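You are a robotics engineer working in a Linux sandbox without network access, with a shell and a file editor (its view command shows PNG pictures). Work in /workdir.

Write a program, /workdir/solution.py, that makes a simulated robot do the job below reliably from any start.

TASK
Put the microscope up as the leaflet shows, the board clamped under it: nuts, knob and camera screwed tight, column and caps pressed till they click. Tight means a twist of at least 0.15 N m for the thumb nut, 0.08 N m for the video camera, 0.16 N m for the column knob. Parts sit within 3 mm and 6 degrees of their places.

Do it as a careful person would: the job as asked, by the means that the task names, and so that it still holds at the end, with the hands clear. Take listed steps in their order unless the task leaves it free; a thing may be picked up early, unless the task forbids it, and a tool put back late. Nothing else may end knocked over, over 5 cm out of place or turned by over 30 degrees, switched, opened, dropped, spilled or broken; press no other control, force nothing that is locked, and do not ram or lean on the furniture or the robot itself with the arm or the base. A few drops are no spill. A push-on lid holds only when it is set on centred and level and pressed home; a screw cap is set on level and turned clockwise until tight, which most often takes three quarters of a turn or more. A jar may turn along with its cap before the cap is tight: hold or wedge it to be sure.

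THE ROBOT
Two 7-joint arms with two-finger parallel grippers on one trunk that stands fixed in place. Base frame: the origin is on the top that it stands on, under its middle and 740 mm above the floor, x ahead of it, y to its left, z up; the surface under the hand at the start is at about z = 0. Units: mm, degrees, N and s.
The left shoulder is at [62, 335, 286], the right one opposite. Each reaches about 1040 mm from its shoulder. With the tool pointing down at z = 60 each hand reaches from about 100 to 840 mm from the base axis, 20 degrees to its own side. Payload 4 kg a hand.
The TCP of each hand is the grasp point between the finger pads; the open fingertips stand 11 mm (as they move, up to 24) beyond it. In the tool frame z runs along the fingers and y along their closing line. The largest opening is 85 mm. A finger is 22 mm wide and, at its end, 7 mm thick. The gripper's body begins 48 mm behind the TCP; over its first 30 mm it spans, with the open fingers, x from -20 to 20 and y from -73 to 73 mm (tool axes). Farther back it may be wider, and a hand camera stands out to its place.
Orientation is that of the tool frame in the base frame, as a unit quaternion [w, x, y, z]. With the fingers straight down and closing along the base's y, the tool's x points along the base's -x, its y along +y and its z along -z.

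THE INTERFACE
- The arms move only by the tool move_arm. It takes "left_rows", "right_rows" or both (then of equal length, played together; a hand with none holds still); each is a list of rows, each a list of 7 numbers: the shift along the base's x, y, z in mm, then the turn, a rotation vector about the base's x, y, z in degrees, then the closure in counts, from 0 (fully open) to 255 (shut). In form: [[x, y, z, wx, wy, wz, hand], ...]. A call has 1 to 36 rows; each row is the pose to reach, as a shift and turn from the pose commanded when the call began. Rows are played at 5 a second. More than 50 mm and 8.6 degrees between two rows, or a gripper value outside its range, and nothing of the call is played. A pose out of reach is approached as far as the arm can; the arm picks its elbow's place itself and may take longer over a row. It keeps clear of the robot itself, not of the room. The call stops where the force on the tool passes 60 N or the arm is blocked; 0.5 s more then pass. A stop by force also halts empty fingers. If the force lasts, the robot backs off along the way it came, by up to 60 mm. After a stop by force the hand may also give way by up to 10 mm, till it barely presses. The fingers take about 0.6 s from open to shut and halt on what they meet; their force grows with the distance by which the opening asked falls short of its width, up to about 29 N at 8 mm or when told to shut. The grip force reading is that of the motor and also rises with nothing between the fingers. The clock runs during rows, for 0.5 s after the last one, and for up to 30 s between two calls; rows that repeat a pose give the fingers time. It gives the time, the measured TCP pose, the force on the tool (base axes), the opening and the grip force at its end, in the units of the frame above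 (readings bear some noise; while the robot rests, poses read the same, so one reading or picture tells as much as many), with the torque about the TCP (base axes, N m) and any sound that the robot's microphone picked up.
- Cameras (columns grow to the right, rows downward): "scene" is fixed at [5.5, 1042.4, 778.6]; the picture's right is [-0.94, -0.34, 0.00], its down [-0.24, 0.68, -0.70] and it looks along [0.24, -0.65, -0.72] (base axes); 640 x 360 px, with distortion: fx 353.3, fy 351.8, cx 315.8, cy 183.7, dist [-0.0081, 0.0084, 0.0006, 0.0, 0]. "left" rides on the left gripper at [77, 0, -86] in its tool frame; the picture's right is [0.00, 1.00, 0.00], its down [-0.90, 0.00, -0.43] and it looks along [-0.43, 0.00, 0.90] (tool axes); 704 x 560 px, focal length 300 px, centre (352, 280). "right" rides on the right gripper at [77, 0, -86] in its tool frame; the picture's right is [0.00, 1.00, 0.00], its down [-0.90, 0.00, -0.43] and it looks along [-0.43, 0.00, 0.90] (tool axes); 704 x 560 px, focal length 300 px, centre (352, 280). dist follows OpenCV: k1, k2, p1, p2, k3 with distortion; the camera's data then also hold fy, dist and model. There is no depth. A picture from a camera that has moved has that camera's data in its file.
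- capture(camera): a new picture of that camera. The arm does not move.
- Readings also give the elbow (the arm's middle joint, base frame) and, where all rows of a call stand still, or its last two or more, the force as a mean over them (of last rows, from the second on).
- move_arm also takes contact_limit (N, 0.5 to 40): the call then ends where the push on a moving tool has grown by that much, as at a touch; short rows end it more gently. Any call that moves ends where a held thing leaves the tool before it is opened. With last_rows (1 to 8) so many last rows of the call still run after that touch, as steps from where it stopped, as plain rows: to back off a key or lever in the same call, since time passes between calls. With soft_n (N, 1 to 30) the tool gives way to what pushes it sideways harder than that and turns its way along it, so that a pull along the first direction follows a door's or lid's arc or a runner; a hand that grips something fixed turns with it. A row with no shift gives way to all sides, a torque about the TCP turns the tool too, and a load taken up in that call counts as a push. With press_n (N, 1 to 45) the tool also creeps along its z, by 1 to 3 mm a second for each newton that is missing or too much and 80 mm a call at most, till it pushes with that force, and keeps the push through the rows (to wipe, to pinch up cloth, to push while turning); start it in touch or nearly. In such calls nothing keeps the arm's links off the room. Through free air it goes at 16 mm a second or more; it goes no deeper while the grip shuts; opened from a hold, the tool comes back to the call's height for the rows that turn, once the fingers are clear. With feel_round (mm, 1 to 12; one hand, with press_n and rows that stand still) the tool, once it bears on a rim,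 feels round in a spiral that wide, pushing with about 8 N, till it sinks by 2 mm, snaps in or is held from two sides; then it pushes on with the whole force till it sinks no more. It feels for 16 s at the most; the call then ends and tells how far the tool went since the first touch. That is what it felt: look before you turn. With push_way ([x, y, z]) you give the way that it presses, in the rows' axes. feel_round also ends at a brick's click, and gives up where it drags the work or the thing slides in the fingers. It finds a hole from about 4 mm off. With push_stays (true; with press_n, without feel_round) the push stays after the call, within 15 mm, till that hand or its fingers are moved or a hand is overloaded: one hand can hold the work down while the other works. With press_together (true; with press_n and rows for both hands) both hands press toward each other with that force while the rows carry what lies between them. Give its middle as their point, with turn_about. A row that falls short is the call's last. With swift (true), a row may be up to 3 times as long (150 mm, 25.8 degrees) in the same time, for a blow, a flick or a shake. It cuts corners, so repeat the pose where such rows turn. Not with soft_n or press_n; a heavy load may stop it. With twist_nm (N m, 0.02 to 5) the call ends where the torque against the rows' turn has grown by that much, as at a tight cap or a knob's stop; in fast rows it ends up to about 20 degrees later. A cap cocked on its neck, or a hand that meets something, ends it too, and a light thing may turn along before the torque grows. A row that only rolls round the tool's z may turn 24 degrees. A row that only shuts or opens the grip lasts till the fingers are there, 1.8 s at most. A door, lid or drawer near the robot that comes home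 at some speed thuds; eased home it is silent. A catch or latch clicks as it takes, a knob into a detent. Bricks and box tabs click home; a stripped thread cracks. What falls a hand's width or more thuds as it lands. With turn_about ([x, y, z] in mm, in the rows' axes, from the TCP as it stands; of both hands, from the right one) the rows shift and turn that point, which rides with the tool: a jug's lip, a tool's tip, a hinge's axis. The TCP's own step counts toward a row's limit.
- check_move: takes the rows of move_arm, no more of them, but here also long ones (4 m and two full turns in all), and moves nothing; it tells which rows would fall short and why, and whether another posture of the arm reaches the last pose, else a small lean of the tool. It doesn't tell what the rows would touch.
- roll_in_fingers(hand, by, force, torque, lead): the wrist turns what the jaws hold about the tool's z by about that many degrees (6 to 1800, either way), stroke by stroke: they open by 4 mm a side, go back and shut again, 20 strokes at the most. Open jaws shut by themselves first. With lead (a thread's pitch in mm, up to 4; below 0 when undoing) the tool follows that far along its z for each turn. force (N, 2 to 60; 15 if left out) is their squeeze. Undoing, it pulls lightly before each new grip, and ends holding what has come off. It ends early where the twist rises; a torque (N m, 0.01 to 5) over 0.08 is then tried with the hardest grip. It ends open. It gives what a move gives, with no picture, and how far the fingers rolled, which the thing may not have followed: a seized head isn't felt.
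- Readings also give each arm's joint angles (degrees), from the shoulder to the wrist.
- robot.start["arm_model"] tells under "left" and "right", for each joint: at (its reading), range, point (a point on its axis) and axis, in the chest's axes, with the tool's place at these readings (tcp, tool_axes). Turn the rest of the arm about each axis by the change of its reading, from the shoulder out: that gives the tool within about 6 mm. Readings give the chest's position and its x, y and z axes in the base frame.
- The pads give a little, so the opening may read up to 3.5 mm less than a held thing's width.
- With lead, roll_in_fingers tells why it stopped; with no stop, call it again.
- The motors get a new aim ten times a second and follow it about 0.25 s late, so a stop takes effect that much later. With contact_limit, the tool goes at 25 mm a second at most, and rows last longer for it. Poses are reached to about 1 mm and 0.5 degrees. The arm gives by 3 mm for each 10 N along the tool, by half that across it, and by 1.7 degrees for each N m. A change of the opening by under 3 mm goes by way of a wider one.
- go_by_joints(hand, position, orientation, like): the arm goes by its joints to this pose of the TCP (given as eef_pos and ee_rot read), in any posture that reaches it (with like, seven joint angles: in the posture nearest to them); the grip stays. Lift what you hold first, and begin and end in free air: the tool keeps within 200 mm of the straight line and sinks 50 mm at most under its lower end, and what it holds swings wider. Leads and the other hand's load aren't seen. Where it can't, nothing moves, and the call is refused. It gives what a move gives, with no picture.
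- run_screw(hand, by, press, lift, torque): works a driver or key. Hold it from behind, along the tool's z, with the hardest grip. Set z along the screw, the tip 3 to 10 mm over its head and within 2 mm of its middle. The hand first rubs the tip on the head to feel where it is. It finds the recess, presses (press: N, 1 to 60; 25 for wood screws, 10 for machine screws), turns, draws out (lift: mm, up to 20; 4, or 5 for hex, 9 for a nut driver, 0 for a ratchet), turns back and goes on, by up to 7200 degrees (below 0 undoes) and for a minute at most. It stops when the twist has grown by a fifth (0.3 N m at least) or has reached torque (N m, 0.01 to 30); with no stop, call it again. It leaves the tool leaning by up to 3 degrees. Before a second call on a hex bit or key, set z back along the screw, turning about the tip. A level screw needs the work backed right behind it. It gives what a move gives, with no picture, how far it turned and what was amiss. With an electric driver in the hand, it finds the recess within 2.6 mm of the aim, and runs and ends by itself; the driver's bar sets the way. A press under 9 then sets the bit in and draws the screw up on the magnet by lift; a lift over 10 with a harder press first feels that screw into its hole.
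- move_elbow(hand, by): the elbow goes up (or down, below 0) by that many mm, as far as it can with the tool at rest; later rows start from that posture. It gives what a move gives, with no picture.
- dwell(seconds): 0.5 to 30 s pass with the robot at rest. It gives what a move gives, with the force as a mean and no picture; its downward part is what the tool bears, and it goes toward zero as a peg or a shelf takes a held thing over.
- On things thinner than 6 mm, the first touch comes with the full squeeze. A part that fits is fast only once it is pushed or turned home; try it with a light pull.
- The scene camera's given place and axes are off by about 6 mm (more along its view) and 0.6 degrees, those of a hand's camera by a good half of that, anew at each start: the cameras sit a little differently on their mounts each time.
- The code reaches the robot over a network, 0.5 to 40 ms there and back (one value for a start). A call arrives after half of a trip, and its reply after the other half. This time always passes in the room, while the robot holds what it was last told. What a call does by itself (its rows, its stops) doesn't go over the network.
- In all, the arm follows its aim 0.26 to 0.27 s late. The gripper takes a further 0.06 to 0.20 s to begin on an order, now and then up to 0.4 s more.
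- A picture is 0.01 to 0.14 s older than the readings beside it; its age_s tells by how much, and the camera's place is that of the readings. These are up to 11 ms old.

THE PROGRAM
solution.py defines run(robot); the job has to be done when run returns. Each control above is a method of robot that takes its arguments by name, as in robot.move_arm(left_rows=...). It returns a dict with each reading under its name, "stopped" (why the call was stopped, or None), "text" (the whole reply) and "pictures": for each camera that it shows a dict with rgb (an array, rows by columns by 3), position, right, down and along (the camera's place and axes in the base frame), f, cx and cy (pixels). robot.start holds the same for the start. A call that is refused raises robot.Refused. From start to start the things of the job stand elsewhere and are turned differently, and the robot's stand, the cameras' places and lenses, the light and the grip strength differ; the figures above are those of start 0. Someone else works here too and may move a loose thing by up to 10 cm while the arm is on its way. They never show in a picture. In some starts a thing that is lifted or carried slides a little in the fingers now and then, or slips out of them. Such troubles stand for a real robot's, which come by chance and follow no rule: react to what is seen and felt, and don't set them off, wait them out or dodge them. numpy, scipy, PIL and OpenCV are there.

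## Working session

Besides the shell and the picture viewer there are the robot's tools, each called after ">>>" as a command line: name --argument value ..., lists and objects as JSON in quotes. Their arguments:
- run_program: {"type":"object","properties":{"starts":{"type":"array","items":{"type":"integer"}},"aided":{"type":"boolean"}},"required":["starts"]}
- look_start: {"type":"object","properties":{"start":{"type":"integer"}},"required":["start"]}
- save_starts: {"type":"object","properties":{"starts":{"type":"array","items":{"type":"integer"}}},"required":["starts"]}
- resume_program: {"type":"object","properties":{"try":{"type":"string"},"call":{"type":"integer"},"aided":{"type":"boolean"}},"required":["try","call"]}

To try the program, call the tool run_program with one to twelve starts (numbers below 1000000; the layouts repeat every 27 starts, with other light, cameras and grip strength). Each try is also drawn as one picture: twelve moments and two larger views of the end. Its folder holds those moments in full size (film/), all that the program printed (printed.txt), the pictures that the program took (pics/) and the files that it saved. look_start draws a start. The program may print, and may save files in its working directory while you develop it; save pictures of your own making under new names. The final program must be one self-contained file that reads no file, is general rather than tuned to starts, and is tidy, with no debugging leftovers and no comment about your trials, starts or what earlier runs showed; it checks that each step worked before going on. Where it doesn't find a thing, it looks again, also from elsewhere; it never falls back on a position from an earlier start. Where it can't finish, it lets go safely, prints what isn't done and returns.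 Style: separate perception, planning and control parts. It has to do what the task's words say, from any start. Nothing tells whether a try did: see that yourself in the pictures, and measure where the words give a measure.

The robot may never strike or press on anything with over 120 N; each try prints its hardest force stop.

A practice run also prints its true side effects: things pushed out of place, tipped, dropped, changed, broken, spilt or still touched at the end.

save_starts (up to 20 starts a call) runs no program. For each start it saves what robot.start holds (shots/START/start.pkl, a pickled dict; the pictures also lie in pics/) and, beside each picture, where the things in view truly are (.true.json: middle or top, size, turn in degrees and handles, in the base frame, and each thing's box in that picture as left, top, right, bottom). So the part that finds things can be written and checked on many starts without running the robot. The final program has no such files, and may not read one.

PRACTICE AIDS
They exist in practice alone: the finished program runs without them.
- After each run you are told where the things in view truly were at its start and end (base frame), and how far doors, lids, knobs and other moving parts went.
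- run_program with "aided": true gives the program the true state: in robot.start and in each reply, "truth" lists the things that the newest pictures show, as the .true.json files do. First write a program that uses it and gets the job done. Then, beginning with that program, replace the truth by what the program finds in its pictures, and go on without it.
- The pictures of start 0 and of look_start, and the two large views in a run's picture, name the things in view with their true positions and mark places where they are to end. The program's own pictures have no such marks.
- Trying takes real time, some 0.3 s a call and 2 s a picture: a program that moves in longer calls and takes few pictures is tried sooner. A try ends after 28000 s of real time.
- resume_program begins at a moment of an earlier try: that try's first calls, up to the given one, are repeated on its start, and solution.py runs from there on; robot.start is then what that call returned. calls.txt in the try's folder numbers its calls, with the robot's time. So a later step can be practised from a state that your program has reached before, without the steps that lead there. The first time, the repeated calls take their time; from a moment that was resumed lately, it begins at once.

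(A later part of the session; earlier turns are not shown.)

```bash
cd /workdir && ls src dev && wc -l src/* && cat src/00_head.py src/10_kit.py
```

```text
dev:
cal0.pkl
cal0.py
col0.py
crops.py
det0.py
det1.py
dimfit.py
found
kin0.py
lib.py
measure.py
mont.py
overview.py
plan0.py
plib.py
rec.py
rect.py
seg0.py
wall0.py
wall1.py
xlib.py

src:
00_head.py
10_kit.py
15_arm.py
20_views.py
23_fit.py
25_find.py
30_routes.py
35_grasps.py
40_control.py
  235 src/00_head.py
  264 src/10_kit.py
  120 src/15_arm.py
  231 src/20_views.py
  116 src/23_fit.py
  216 src/25_find.py
  124 src/30_routes.py
  239 src/35_grasps.py
   55 src/40_control.py
 1600 total
"""Assembles the board microscope that the leaflet shows.

The file has these parts: geometry, the kit's shapes, perception, planning, control and the job.
Lengths are in mm, angles in degrees, and poses are 4 x 4 matrices in the robot's base frame
unless a name or a docstring says otherwise.
"""
import itertools
from dataclasses import dataclass, field
from functools import cached_property, lru_cache

import cv2
import numpy as np
from scipy.spatial import ConvexHull, cKDTree
from scipy.spatial.transform import Rotation

cv2.setNumThreads(1)


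# ======================================================================================
# Geometry
# ======================================================================================

X, Y, Z = np.eye(3)


def shift(x=0.0, y=0.0, z=0.0):
    pose = np.eye(4)
    pose[:3, 3] = x, y, z
    return pose


def turn(vector):
    """The pose that turns by a rotation vector."""
    pose = np.eye(4)
    pose[:3, :3] = cv2.Rodrigues(np.radians(np.asarray(vector, float)))[0]
    return pose


def turn_vector(pose):
    return Rotation.from_matrix(pose[..., :3, :3]).as_rotvec(degrees=True)


def inverse(pose):
    return np.linalg.inv(pose)


def carry(pose, points):
    """Points given in the frame of a pose (or of each of several), in its parent's frame."""
    points = np.asarray(points, float)
    if pose.ndim == 2:
        return points @ pose[:3, :3].T + pose[:3, 3]
    return points @ pose[:, :3, :3].transpose(0, 2, 1) + pose[:, None, :3, 3]


def length(vectors):
    return np.sqrt(np.einsum("...i,...i", vectors, vectors))


def unit(vectors):
    return vectors / np.maximum(length(vectors), 1e-9)[..., None]


def wrap(angle):
    return (angle + 180.0) % 360.0 - 180.0


def heading(vector):
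    return np.degrees(np.arctan2(vector[..., 1], vector[..., 0]))


def angle_between(a, b):
    return np.degrees(np.arccos(np.clip(np.sum(unit(a) * unit(b), -1), -1.0, 1.0)))


def gap(a, b):
    """The distance and the angle between two poses."""
    cosine = (np.sum(a[:3, :3] * b[:3, :3]) - 1.0) / 2.0
    return length(a[:3, 3] - b[:3, 3]), np.degrees(np.arccos(np.clip(cosine, -1.0, 1.0)))


def turned_about(point, vector):
    """The motion that turns about a point."""
    return shift(*point) @ turn(vector) @ shift(*-np.asarray(point, float))


def moved(pose, step):
    """A pose after a step (a shift, then a rotation vector) in its own axes."""
    return pose @ shift(*step[:3]) @ turn(step[3:])


def spin(angles, axis=2):
    """Poses that turn by each of the angles about one of the frame's axes."""
    angles = np.radians(np.asarray(angles, float))
    poses = np.tile(np.eye(4), angles.shape + (1, 1))
    a, b = (axis + 1) % 3, (axis + 2) % 3
    poses[..., a, a] = poses[..., b, b] = np.cos(angles)
    poses[..., b, a] = np.sin(angles)
    poses[..., a, b] = -np.sin(angles)
    return poses


def lattice(*axes):
    return np.stack(np.meshgrid(*axes, indexing="ij"), -1).reshape(-1, len(axes))


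def between(start, end, spacing):
    """Points from one place to another, both included."""
    start, end = np.asarray(start, float), np.asarray(end, float)
    return np.linspace(start, end, int(np.ceil(length(end - start) / spacing)) + 1)


def thinned(points, spacing):
    """The indices of one point in each cell of a grid."""
    cells = np.floor(points / spacing).astype(np.int64)
    return np.unique(cells @ 4096 ** np.arange(points.shape[1]), return_index=True)[1]


def rectangle(width, depth, corner=0.0):
    """An outline about the origin, anticlockwise, with corners of the given radius."""
    points = []
    for k, (sx, sy) in enumerate(((1, 1), (-1, 1), (-1, -1), (1, -1))):
        for angle in np.radians(90 * k + np.array((0, 30, 60, 90) if corner else (0,))):
            points.append((sx * (width / 2 - corner) + corner * np.cos(angle),
                           sy * (depth / 2 - corner) + corner * np.sin(angle)))
    return np.array(points)


def circle(diameter, sides=24):
    angles = np.arange(sides) * 2 * np.pi / sides
    return np.c_[np.cos(angles), np.sin(angles)] * diameter / (1 + np.cos(np.pi / sides))


class Solid:
    """A convex body, lofted through outlines at rising heights, less some convex holes."""

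    def __init__(self, colour, levels, pose=np.eye(4), holes=()):
        self.colour, self.pose, self.holes = colour, pose, holes
        local = np.array([np.c_[outline, np.full(len(outline), z)] for z, outline in levels])
        low, high = local.min((0, 1)), local.max((0, 1))
        self.middle, self.half = pose @ shift(*(low + high) / 2), (high - low) / 2
        self.round = local.shape[1] > 16
        rings = carry(pose, local)
        onward = np.roll(rings, -1, 1)
        sides = unit(np.cross((onward - rings)[:-1], rings[1:] - rings[:-1]))
        lid = np.broadcast_to(pose[:3, 2], sides[:1].shape)
        faces = np.concatenate([-lid, sides, lid])
        self.rings, self.sides = rings, sides
        self.normals = np.vstack([sides.reshape(-1, 3), -pose[:3, 2], pose[:3, 2]])
        on_faces = np.vstack([rings[:-1].reshape(-1, 3), rings[0, 0], rings[-1, 0]])
        self.offsets = np.sum(self.normals * on_faces, 1)
        level_edges = np.stack([rings, onward, faces[:-1], faces[1:]], 2)
        rising_edges = np.stack([rings[:-1], rings[1:], np.roll(sides, 1, 1), sides], 2)
        own = np.concatenate([level_edges, rising_edges]).reshape(-1, 4, 3)
        # Each edge: its two ends and the outward normals of the two faces that meet in it.
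        self.edges = np.concatenate([own] + [hole.edges_as_hole() for hole in holes])

    def edges_as_hole(self):
        edges = self.edges.copy()
        walls = np.abs(edges[:, 2:] @ self.pose[:3, 2]) < 0.99
        edges[:, 2:][walls] *= -1
        return edges

    def skin(self, spacing):
        """Points all over the surface, and the outward normal at each."""
        quads = [(below[k - 1], below[k], above[k - 1], above[k], normals[k - 1])
                 for below, above, normals in zip(self.rings, self.rings[1:], self.sides)
                 for k in range(len(normals))]
        for ring, normal in zip(self.rings[[0, -1]], self.normals[-2:]):
            quads += [(ring[k - 1], ring[k], ring.mean(0), ring.mean(0), normal)
                      for k in range(len(ring))]
        points, normals = [], []
        for a, b, c, d, normal in quads:
            across = int(max(length(b - a), length(d - c)) / spacing) + 2
            along = int(max(length(c - a), length(d - b)) / spacing) + 2
            patch = np.linspace(np.linspace(a, b, across), np.linspace(c, d, across), along)
            points.append(patch.reshape(-1, 3))
            normals.append(np.tile(normal, (across * along, 1)))
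        points, normals = np.concatenate(points), np.concatenate(normals)
        kept = self.depth_of(points - 0.05 * normals) > -0.03
        return points[kept], normals[kept]

    def depth_of(self, points, filled=False):
        """How deep points lie inside the body (below zero outside), its holes filled or not."""
        depth = (self.offsets - points @ self.normals.T).min(1)
        for hole in () if filled else self.holes:
            depth = np.minimum(depth, -hole.depth_of(points))
        return depth

    def span(self, eye, rays, grown):
        """The shares of each ray from the eye at which it enters and leaves the outer body."""
        rate = rays @ self.normals.T
        rate[np.abs(rate) < 1e-9] = 1e-9
        share = (self.offsets + grown - self.normals @ eye) / rate
        return (np.where(rate < 0, share, 0.0).max(1),
                np.minimum(np.where(rate > 0, share, 1.0).min(1), 1.0))

    def hides(self, eye, rays):
        """Which rays from the eye pass through the body before they end."""
        hidden = np.zeros(len(rays), bool)
        to_middle = self.middle[:3, 3] - eye
        passing = to_middle @ to_middle - (rays @ to_middle) ** 2 / np.sum(rays * rays, 1)
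        near = np.flatnonzero(passing < self.half @ self.half)
        if len(near):
            enter, leave = self.span(eye, rays[near], -0.15)
            blocked = enter < leave
            for hole in self.holes:
                hole_enter, hole_leave = hole.span(eye, rays[near], 0.15)
                blocked &= ~((hole_enter <= enter) & (hole_leave >= leave))
            hidden[near] = blocked
        return hidden


def box(colour, width, depth, low, high, x=0.0, y=0.0, corner=0.0, holes=()):
    outline = rectangle(width, depth, corner)
    return Solid(colour, [(low, outline), (high, outline)], shift(x, y), holes)


def lathe(colour, profile, pose=np.eye(4), holes=()):
    """A round body; the profile lists pairs of height and diameter."""
    return Solid(colour, [(z, circle(diameter)) for z, diameter in profile], pose, holes)


def disc(colour, diameter, low, high, x=0.0, y=0.0, holes=()):
    return lathe(colour, [(low, diameter), (high, diameter)], shift(x, y), holes)


def tapered(colour, profile, x=0.0, y=0.0):
    """A bar; the profile lists triples of height, width and depth."""
    return Solid(colour, [(z, rectangle(w, d)) for z, w, d in profile], shift(x, y))


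def rod(colour, start, end, diameter):
    way = np.subtract(end, start)
    lean = unit(np.cross(Z, way)) * angle_between(Z, way)
    return lathe(colour, [(0, diameter), (length(way), diameter)], shift(*start) @ turn(lean))


# ======================================================================================
# The kit: shapes of the parts and the leaflet's steps
# ======================================================================================

@dataclass(frozen=True, eq=False)
class Grip:
    """Two opposite faces by which a part can be held; they face along the y of the frame."""
    frame: np.ndarray
    width: float
    breadth: float
    low: float
    high: float
    cost: float = 0.0


ACROSS_X, ACROSS_Y = spin(90), np.eye(4)


@dataclass(eq=False)
class Kind:
    """A sort of thing. Its frame has z up and the origin at the bottom, as it sits when fitted."""
    name: str
    solids: list
    grips: tuple = ()
    symmetry: int = 1               # how many turns about z leave it the same
    finger_floor: float = 1.0       # when it is in its place, fingertips stay above this height
    found_at: float = 0.0           # the height of the stand on which it is laid out
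    found_lying: bool = False

    @cached_property
    def corners(self):
        return np.concatenate([solid.rings.reshape(-1, 3) for solid in self.solids])

    @cached_property
    def centre(self):
        """The centre of gravity."""
        low, high = self.corners.min(0), self.corners.max(0)
        points = low + (high - low) * lattice(*[np.arange(0.02, 1, 0.04)] * 3)
        return points[self.contains(points)].mean(0)

    @cached_property
    def radius(self):
        return length(self.corners - self.centre).max()

    @cached_property
    def likenesses(self):
        return spin(np.arange(self.symmetry) * 360 / self.symmetry)

    def contains(self, points, without=None):
        return np.any([np.zeros(len(points), bool)]
                      + [solid.depth_of(points) > 0 for solid in self.solids
                         if solid is not without], 0)

    @cached_property
    def edges(self):
        """Samples along the edges: each a point, the edge's direction and its faces' normals."""
        spacing, samples = max(1.2, self.radius / 40), []
        for solid in self.solids:
            start, end, first, second = solid.edges.transpose(1, 0, 2)
            counts = np.maximum(1, np.round(length(end - start) / spacing).astype(int))
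            share = np.concatenate([(np.arange(count) + 0.5) / count for count in counts])
            start, end, first, second = np.repeat(solid.edges, counts, 0).transpose(1, 0, 2)
            points = start + (end - start) * share[:, None]
            outer, one, other = (self.contains(points + 0.15 * way, without=solid)
                                 for way in (first + second, first - second, second - first))
            real = np.where(outer, one != other, ~one & ~other)
            samples.append(np.stack([points, unit(end - start), first, second], 1)[real])
        return np.concatenate(samples)

    @cached_property
    def skin(self):
        """Points on the outer surface, their normals and their colours."""
        spacing = np.clip(self.radius / 25, 2.5, 8.0)
        patches = [solid.skin(spacing) for solid in self.solids]
        points, normals = (np.concatenate(part) for part in zip(*patches))
        colours = np.repeat([solid.colour for solid in self.solids], [len(p) for p, _ in patches])
        bare = np.flatnonzero(~self.contains(points + 0.1 * normals))
        kept = bare[thinned(points[bare] + 0.4 * spacing * normals[bare], 0.7 * spacing)]
        return points[kept], normals[kept], colours[kept]

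    @cached_property
    def skin_tree(self):
        return cKDTree(self.skin[0])

    @cached_property
    def off_edges(self):
        """Which points of the skin lie far enough from the sharp edges to show their colour."""
        sharp = np.sum(self.edges[:, 2] * self.edges[:, 3], 1) < 0.8
        return cKDTree(self.edges[sharp, 0]).query(self.skin[0])[0] > max(1.5, self.radius / 40)

    @cached_property
    def rests(self):
        """The different poses in which it can lie on a level surface at height zero."""
        hull, rests = ConvexHull(self.corners), []
        for corners, plane in zip(self.corners[hull.simplices], hull.equations):
            down, sides = plane[:3], np.roll(corners, -1, 0) - corners
            inward = unit(np.cross(sides, self.centre - corners)) @ down
            alike = self.likenesses[:, :3, :3] @ -down
            if ((inward.min() > -0.02 or inward.max() < 0.02)
                    and all(angle_between(alike, rest[2, :3]).min() > 12 for rest in rests)):
                axis = unit(np.cross(down, -Z)) if abs(down[2]) < 0.9999 else X
                rests.append(shift(z=-plane[3]) @ turn(axis * angle_between(down, -Z)))
        return rests

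    @cached_property
    def usual_rests(self):
        if self.found_lying:
            return [shift(z=height) @ rest for rest in self.rests if abs(rest[2, 1]) > 0.95
                    for height in {0.0, self.found_at}]
        return [shift(z=self.found_at)]


ROUND = 24


def sleeve(colour, height, width=36, x=0.0, holes=()):
    """A block that slides over the column."""
    return box(colour, width, 28, 0, height, x=x, corner=3,
               holes=[box(colour, 24.6, 16.6, 0, height), *holes])


def socket(width, depth, low, high, x, y):
    """A socket with a chamfered mouth for a bar of the given section."""
    hole = tapered("pale", [(low, width + 0.6, depth + 0.6), (high - 3, width + 0.6, depth + 0.6),
                            (high, width + 4, depth + 4)], x, y)
    return box("pale", width + 8.8, depth + 8.8, low, high, x, y, holes=[hole])


def ring_on_sleeve(name, colour, height, outside, inside, thickness):
    solids = [sleeve(colour, height), box(colour, 18, 56 - inside / 2 - 2, 0, thickness,
                                          y=-41 + inside / 4),
              disc(colour, outside, 0, thickness, y=-70,
                   holes=[disc(colour, inside, 0, thickness, y=-70)])]
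    link = 56 - outside / 2
    return Kind(name, solids, (Grip(shift(y=-14 - link / 2) @ ACROSS_X, 18, link - 4, 0, thickness),
                               Grip(ACROSS_X, 36, 22, 0, height), Grip(ACROSS_Y, 28, 30, thickness + 1, height, 1.0)))


def screen_solids(low):
    return [box("dark", 40, 10, low, low + 16), box("dark", 128, 14, low + 16, low + 96),
            box("glass", 116, 0.4, low + 22, low + 90, y=-7)]


BOTH = (1, -1)
FOOT = Kind("foot", [
    box("pale", 200, 150, 2, 14, corner=10), socket(24, 16, 14, 38.5, 0, 55),
    *(socket(12, 12, 14, 30.5, 85 * side, -15) for side in BOTH),
    *(lathe("metal", [(14, 6), (38.5, 6), (40, 4)], shift(42 * side, -15)) for side in BOTH),
    *(disc("metal", 5.5, 14, 22.5, 72.5 * side, -57) for side in BOTH)])
STAGE = Kind("stage plate", [
    box("blue", 116, 54, 0, 8, holes=[disc("blue", 7.2, 0, 8, 42 * side) for side in BOTH]),
    *(box("blue", 24, 2.5, 8, 11, 44 * x, 10 * y) for x in BOTH for y in BOTH)],
    (Grip(ACROSS_Y, 54, 60, 0, 8),), symmetry=2)
BOARD = Kind("logic board", [
    box("green", 52, 28, 0, 4), box("metal", 16, 17.6, 4, 5, -11, 3.2)],
    (Grip(ACROSS_Y, 28, 36, 0, 4), Grip(ACROSS_X, 52, 24, 0, 4, 1.0)), finger_floor=0.4, found_at=12)
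CLAMP_HEAD = shift(-11.3, 0, 68.5) @ spin(-120, 1)
LAMP = Kind("board clamp", [
    box("red", 26, 16, 0, 10, holes=[disc("red", 7.3, 0, 10)]), box("red", 7, 8, 4.5, 10, -16.5)],
    (Grip(ACROSS_Y, 16, 26, 0, 10), Grip(shift(-3.5) @ ACROSS_X, 33, 8, 4.5, 10, 2.0)), finger_floor=4.3)
NUT = Kind("thumb nut", [
    disc("brass", 14, 0, 3), disc("brass", 24.3, 3, 12.5, holes=[disc("brass", 6, 3, 12.5)])],
    (Grip(ACROSS_Y, 24.3, 2, 3, 12.5),), symmetry=ROUND, finger_floor=2.5)
CAP = Kind("dimmer cap", [disc("dark", 21.6, 0, 15), disc("orange", 16.5, 15, 16)],
           (Grip(ACROSS_Y, 21.6, 2, 0, 15),), symmetry=ROUND, finger_floor=3.5)
COLUMN = Kind("column", [
    tapered("metal", [(0, 21, 13), (2, 24, 16), (149.5, 24, 16), (153, 19.6, 11.6)]),
    box("metal", 36, 15.8, 24.3, 30), disc("metal", 7.8, 153, 162)],
    (Grip(ACROSS_X, 24, 16, 45, 120), Grip(ACROSS_Y, 16, 24, 60, 140)), symmetry=2, finger_floor=32,
    found_lying=True)
SPACER = Kind("column spacer", [sleeve("red", 24)],
              (Grip(ACROSS_X, 36, 22, 0, 24), Grip(ACROSS_Y, 28, 30, 0, 24)), symmetry=2, finger_floor=3)
RING_LIGHT = ring_on_sleeve("ring light", "pale", 24, 58, 38, 10)
LENS_ARM = ring_on_sleeve("lens arm", "dark", 30, 46, 30.6, 14)
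BRACKET = Kind("screen bracket", [sleeve("grey", 20, 134, 49, [box("grey", 41, 10.8, 0, 20, 88)])],
               (Grip(shift(40), 28, 110, 0, 20),), finger_floor=3)
KNOB = Kind("column knob", [disc("dark", 19.5, 0, 11), disc("dark", 31.5, 11, 23)],
            (Grip(ACROSS_Y, 31.7, 2, 11, 23),), symmetry=ROUND, finger_floor=8)
LENS = Kind("zoom lens", [
    disc("dark", 30, 0, 32), disc("dark", 40, 32, 70.5), disc("metal", 24, 70.5, 75.7),
    disc("glass", 17.5, 75.7, 76)], (Grip(ACROSS_Y, 40, 2, 33, 70),), symmetry=ROUND, finger_floor=36)
VIDEO = Kind("video camera", [
    disc("metal", 38, 0, 5), disc("blue", 40.5, 5, 40), disc("dark", 28, 40, 40.3)],
    (Grip(ACROSS_Y, 41.4, 2, 5, 39),), symmetry=ROUND, finger_floor=10)
SCREEN = Kind("screen", screen_solids(0), (Grip(ACROSS_Y, 14, 128, 20, 96),), finger_floor=25)
LAMP_HEAD = shift(-11.3, 0, 68.5) @ spin(-120, 1)
LAMP = Kind("side lamp", [
    tapered("dark", [(0, 10, 10), (1.5, 12, 12), (38, 12, 12)]), disc("metal", 4.8, 38, 58.5),
    rod("metal", (0, 0, 58), (-6.6, 0, 68.4), 4.8),
    lathe("metal", [(0, 9), (5, 18), (20, 18)], LAMP_HEAD)],
    (Grip(ACROSS_X, 12, 12, 19, 38), Grip(ACROSS_Y, 12, 12, 19, 38),
     Grip(LAMP_HEAD @ ACROSS_X, 18, 2, 5, 20, 3.0)), finger_floor=19, found_at=4, found_lying=True)

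RACK_SOCKETS = (-110, -170)
RACK = Kind("rack", [box("pale", 270, 55, 0, 4.5, x=-65, corner=5), box("pale", 51, 21, 4.5, 22),
                     *(socket(12, 12, 4.5, 20.5, x, 0) for x in RACK_SOCKETS)])
LAMP_SOCKETS = {FOOT: [(85 * side, -15, 14) for side in BOTH],
                RACK: [(x, 0, 4.5) for x in RACK_SOCKETS]}
SCREEN_IN_RACK = shift(z=7)
FULL_RACK = Kind("screen in its rack", RACK.solids + screen_solids(SCREEN_IN_RACK[2, 3]))
BOARD_STAND = Kind("board stand", [box("pale", 70, 50, 0, 4, corner=5),
                                   box("pale", 36, 16, 4, 12)])
LEAFLET = Kind("leaflet", [
    box("paper", 420, 192, 0, 3, y=96),
    Solid("paper", [(z, rectangle(420, 3)) for z in (0, 304)], shift(0, 2, 1) @ spin(-30, 0))])
ROBOT_STAND = Kind("robot's stand", [
    disc("grey", 98, 0, 87), box("dark", 190, 47, 87, 106, x=-20),
    rod("grey", (-5, 0, 100), (-185, 0, 770), 42),
    *(disc("pale", 98, 0, 335, 60, 330 * side) for side in BOTH)])

LAID_OUT = {LEAFLET: 2, FOOT: 1, FULL_RACK: 1, STAGE: 1, COLUMN: 1, BRACKET: 1, RING_LIGHT: 1,
            LENS_ARM: 1, BOARD: 1, LENS: 1, VIDEO: 1, LAMP: 2, SPACER: 2, CLAMP: 2, KNOB: 1,
            NUT: 2, CAP: 2}


@dataclass(frozen=True)
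class Thread:
    run: float              # how far the part sinks from the thread's start until it is tight
    turns: float
    twist: float            # N m, with a margin over what counts as tight
    press: float = 0.0      # N, to wedge a counterpart that would otherwise turn along


@dataclass(frozen=True, eq=False)
class Step:
    """A part goes straight down into a place on its host."""
    name: str
    kind: Kind
    host: Kind
    place: np.ndarray       # in the host's frame; for a screwed part, the start of its thread
    travel: float           # from where part and host can first meet down to the place
    clicks: bool = False
    thread: Thread = None


def on_column(name, kind, height):
    return Step(name, kind, COLUMN, shift(z=height), 162 - height)


def pair(kind, x, y, z, travel, **fastening):
    return [Step(f"{side} {kind.name}", kind, FOOT, shift(sign * x, y, z) @ spin(90 - 90 * sign),
                 travel, **fastening) for side, sign in (("right", 1), ("left", -1))]


STEPS = [
    Step("stage plate", STAGE, FOOT, shift(0, -15, 14), 26),
    Step("logic board", BOARD, STAGE, shift(z=8), 4),
    *pair(CLAMP, 42, -15, 22, 18),
    *pair(NUT, 42, -15, 38, 2, thread=Thread(6, 6, 0.25)),
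    *pair(CAP, 72.5, -57, 14, 9, clicks=True),
    Step("column", COLUMN, FOOT, shift(0, 55, 14), 24.5, clicks=True),
    on_column("lower spacer", SPACER, 30),
    on_column("ring light", RING_LIGHT, 54),
    on_column("lens arm", LENS_ARM, 78),
    on_column("upper spacer", SPACER, 108),
    on_column("screen bracket", BRACKET, 132),
    Step("column knob", KNOB, COLUMN, shift(z=159.5), 2.5, thread=Thread(7, 6, 0.27)),
    Step("zoom lens", LENS, LENS_ARM, shift(0, -70, -18), 32),
    Step("video camera", VIDEO, LENS, shift(z=74.5), 1.5, thread=Thread(3.5, 3, 0.13, press=20)),
    Step("screen", SCREEN, BRACKET, shift(88, 0, 4), 16),
    *pair(LAMP, 85, -15, 14, 16.5),
]
```

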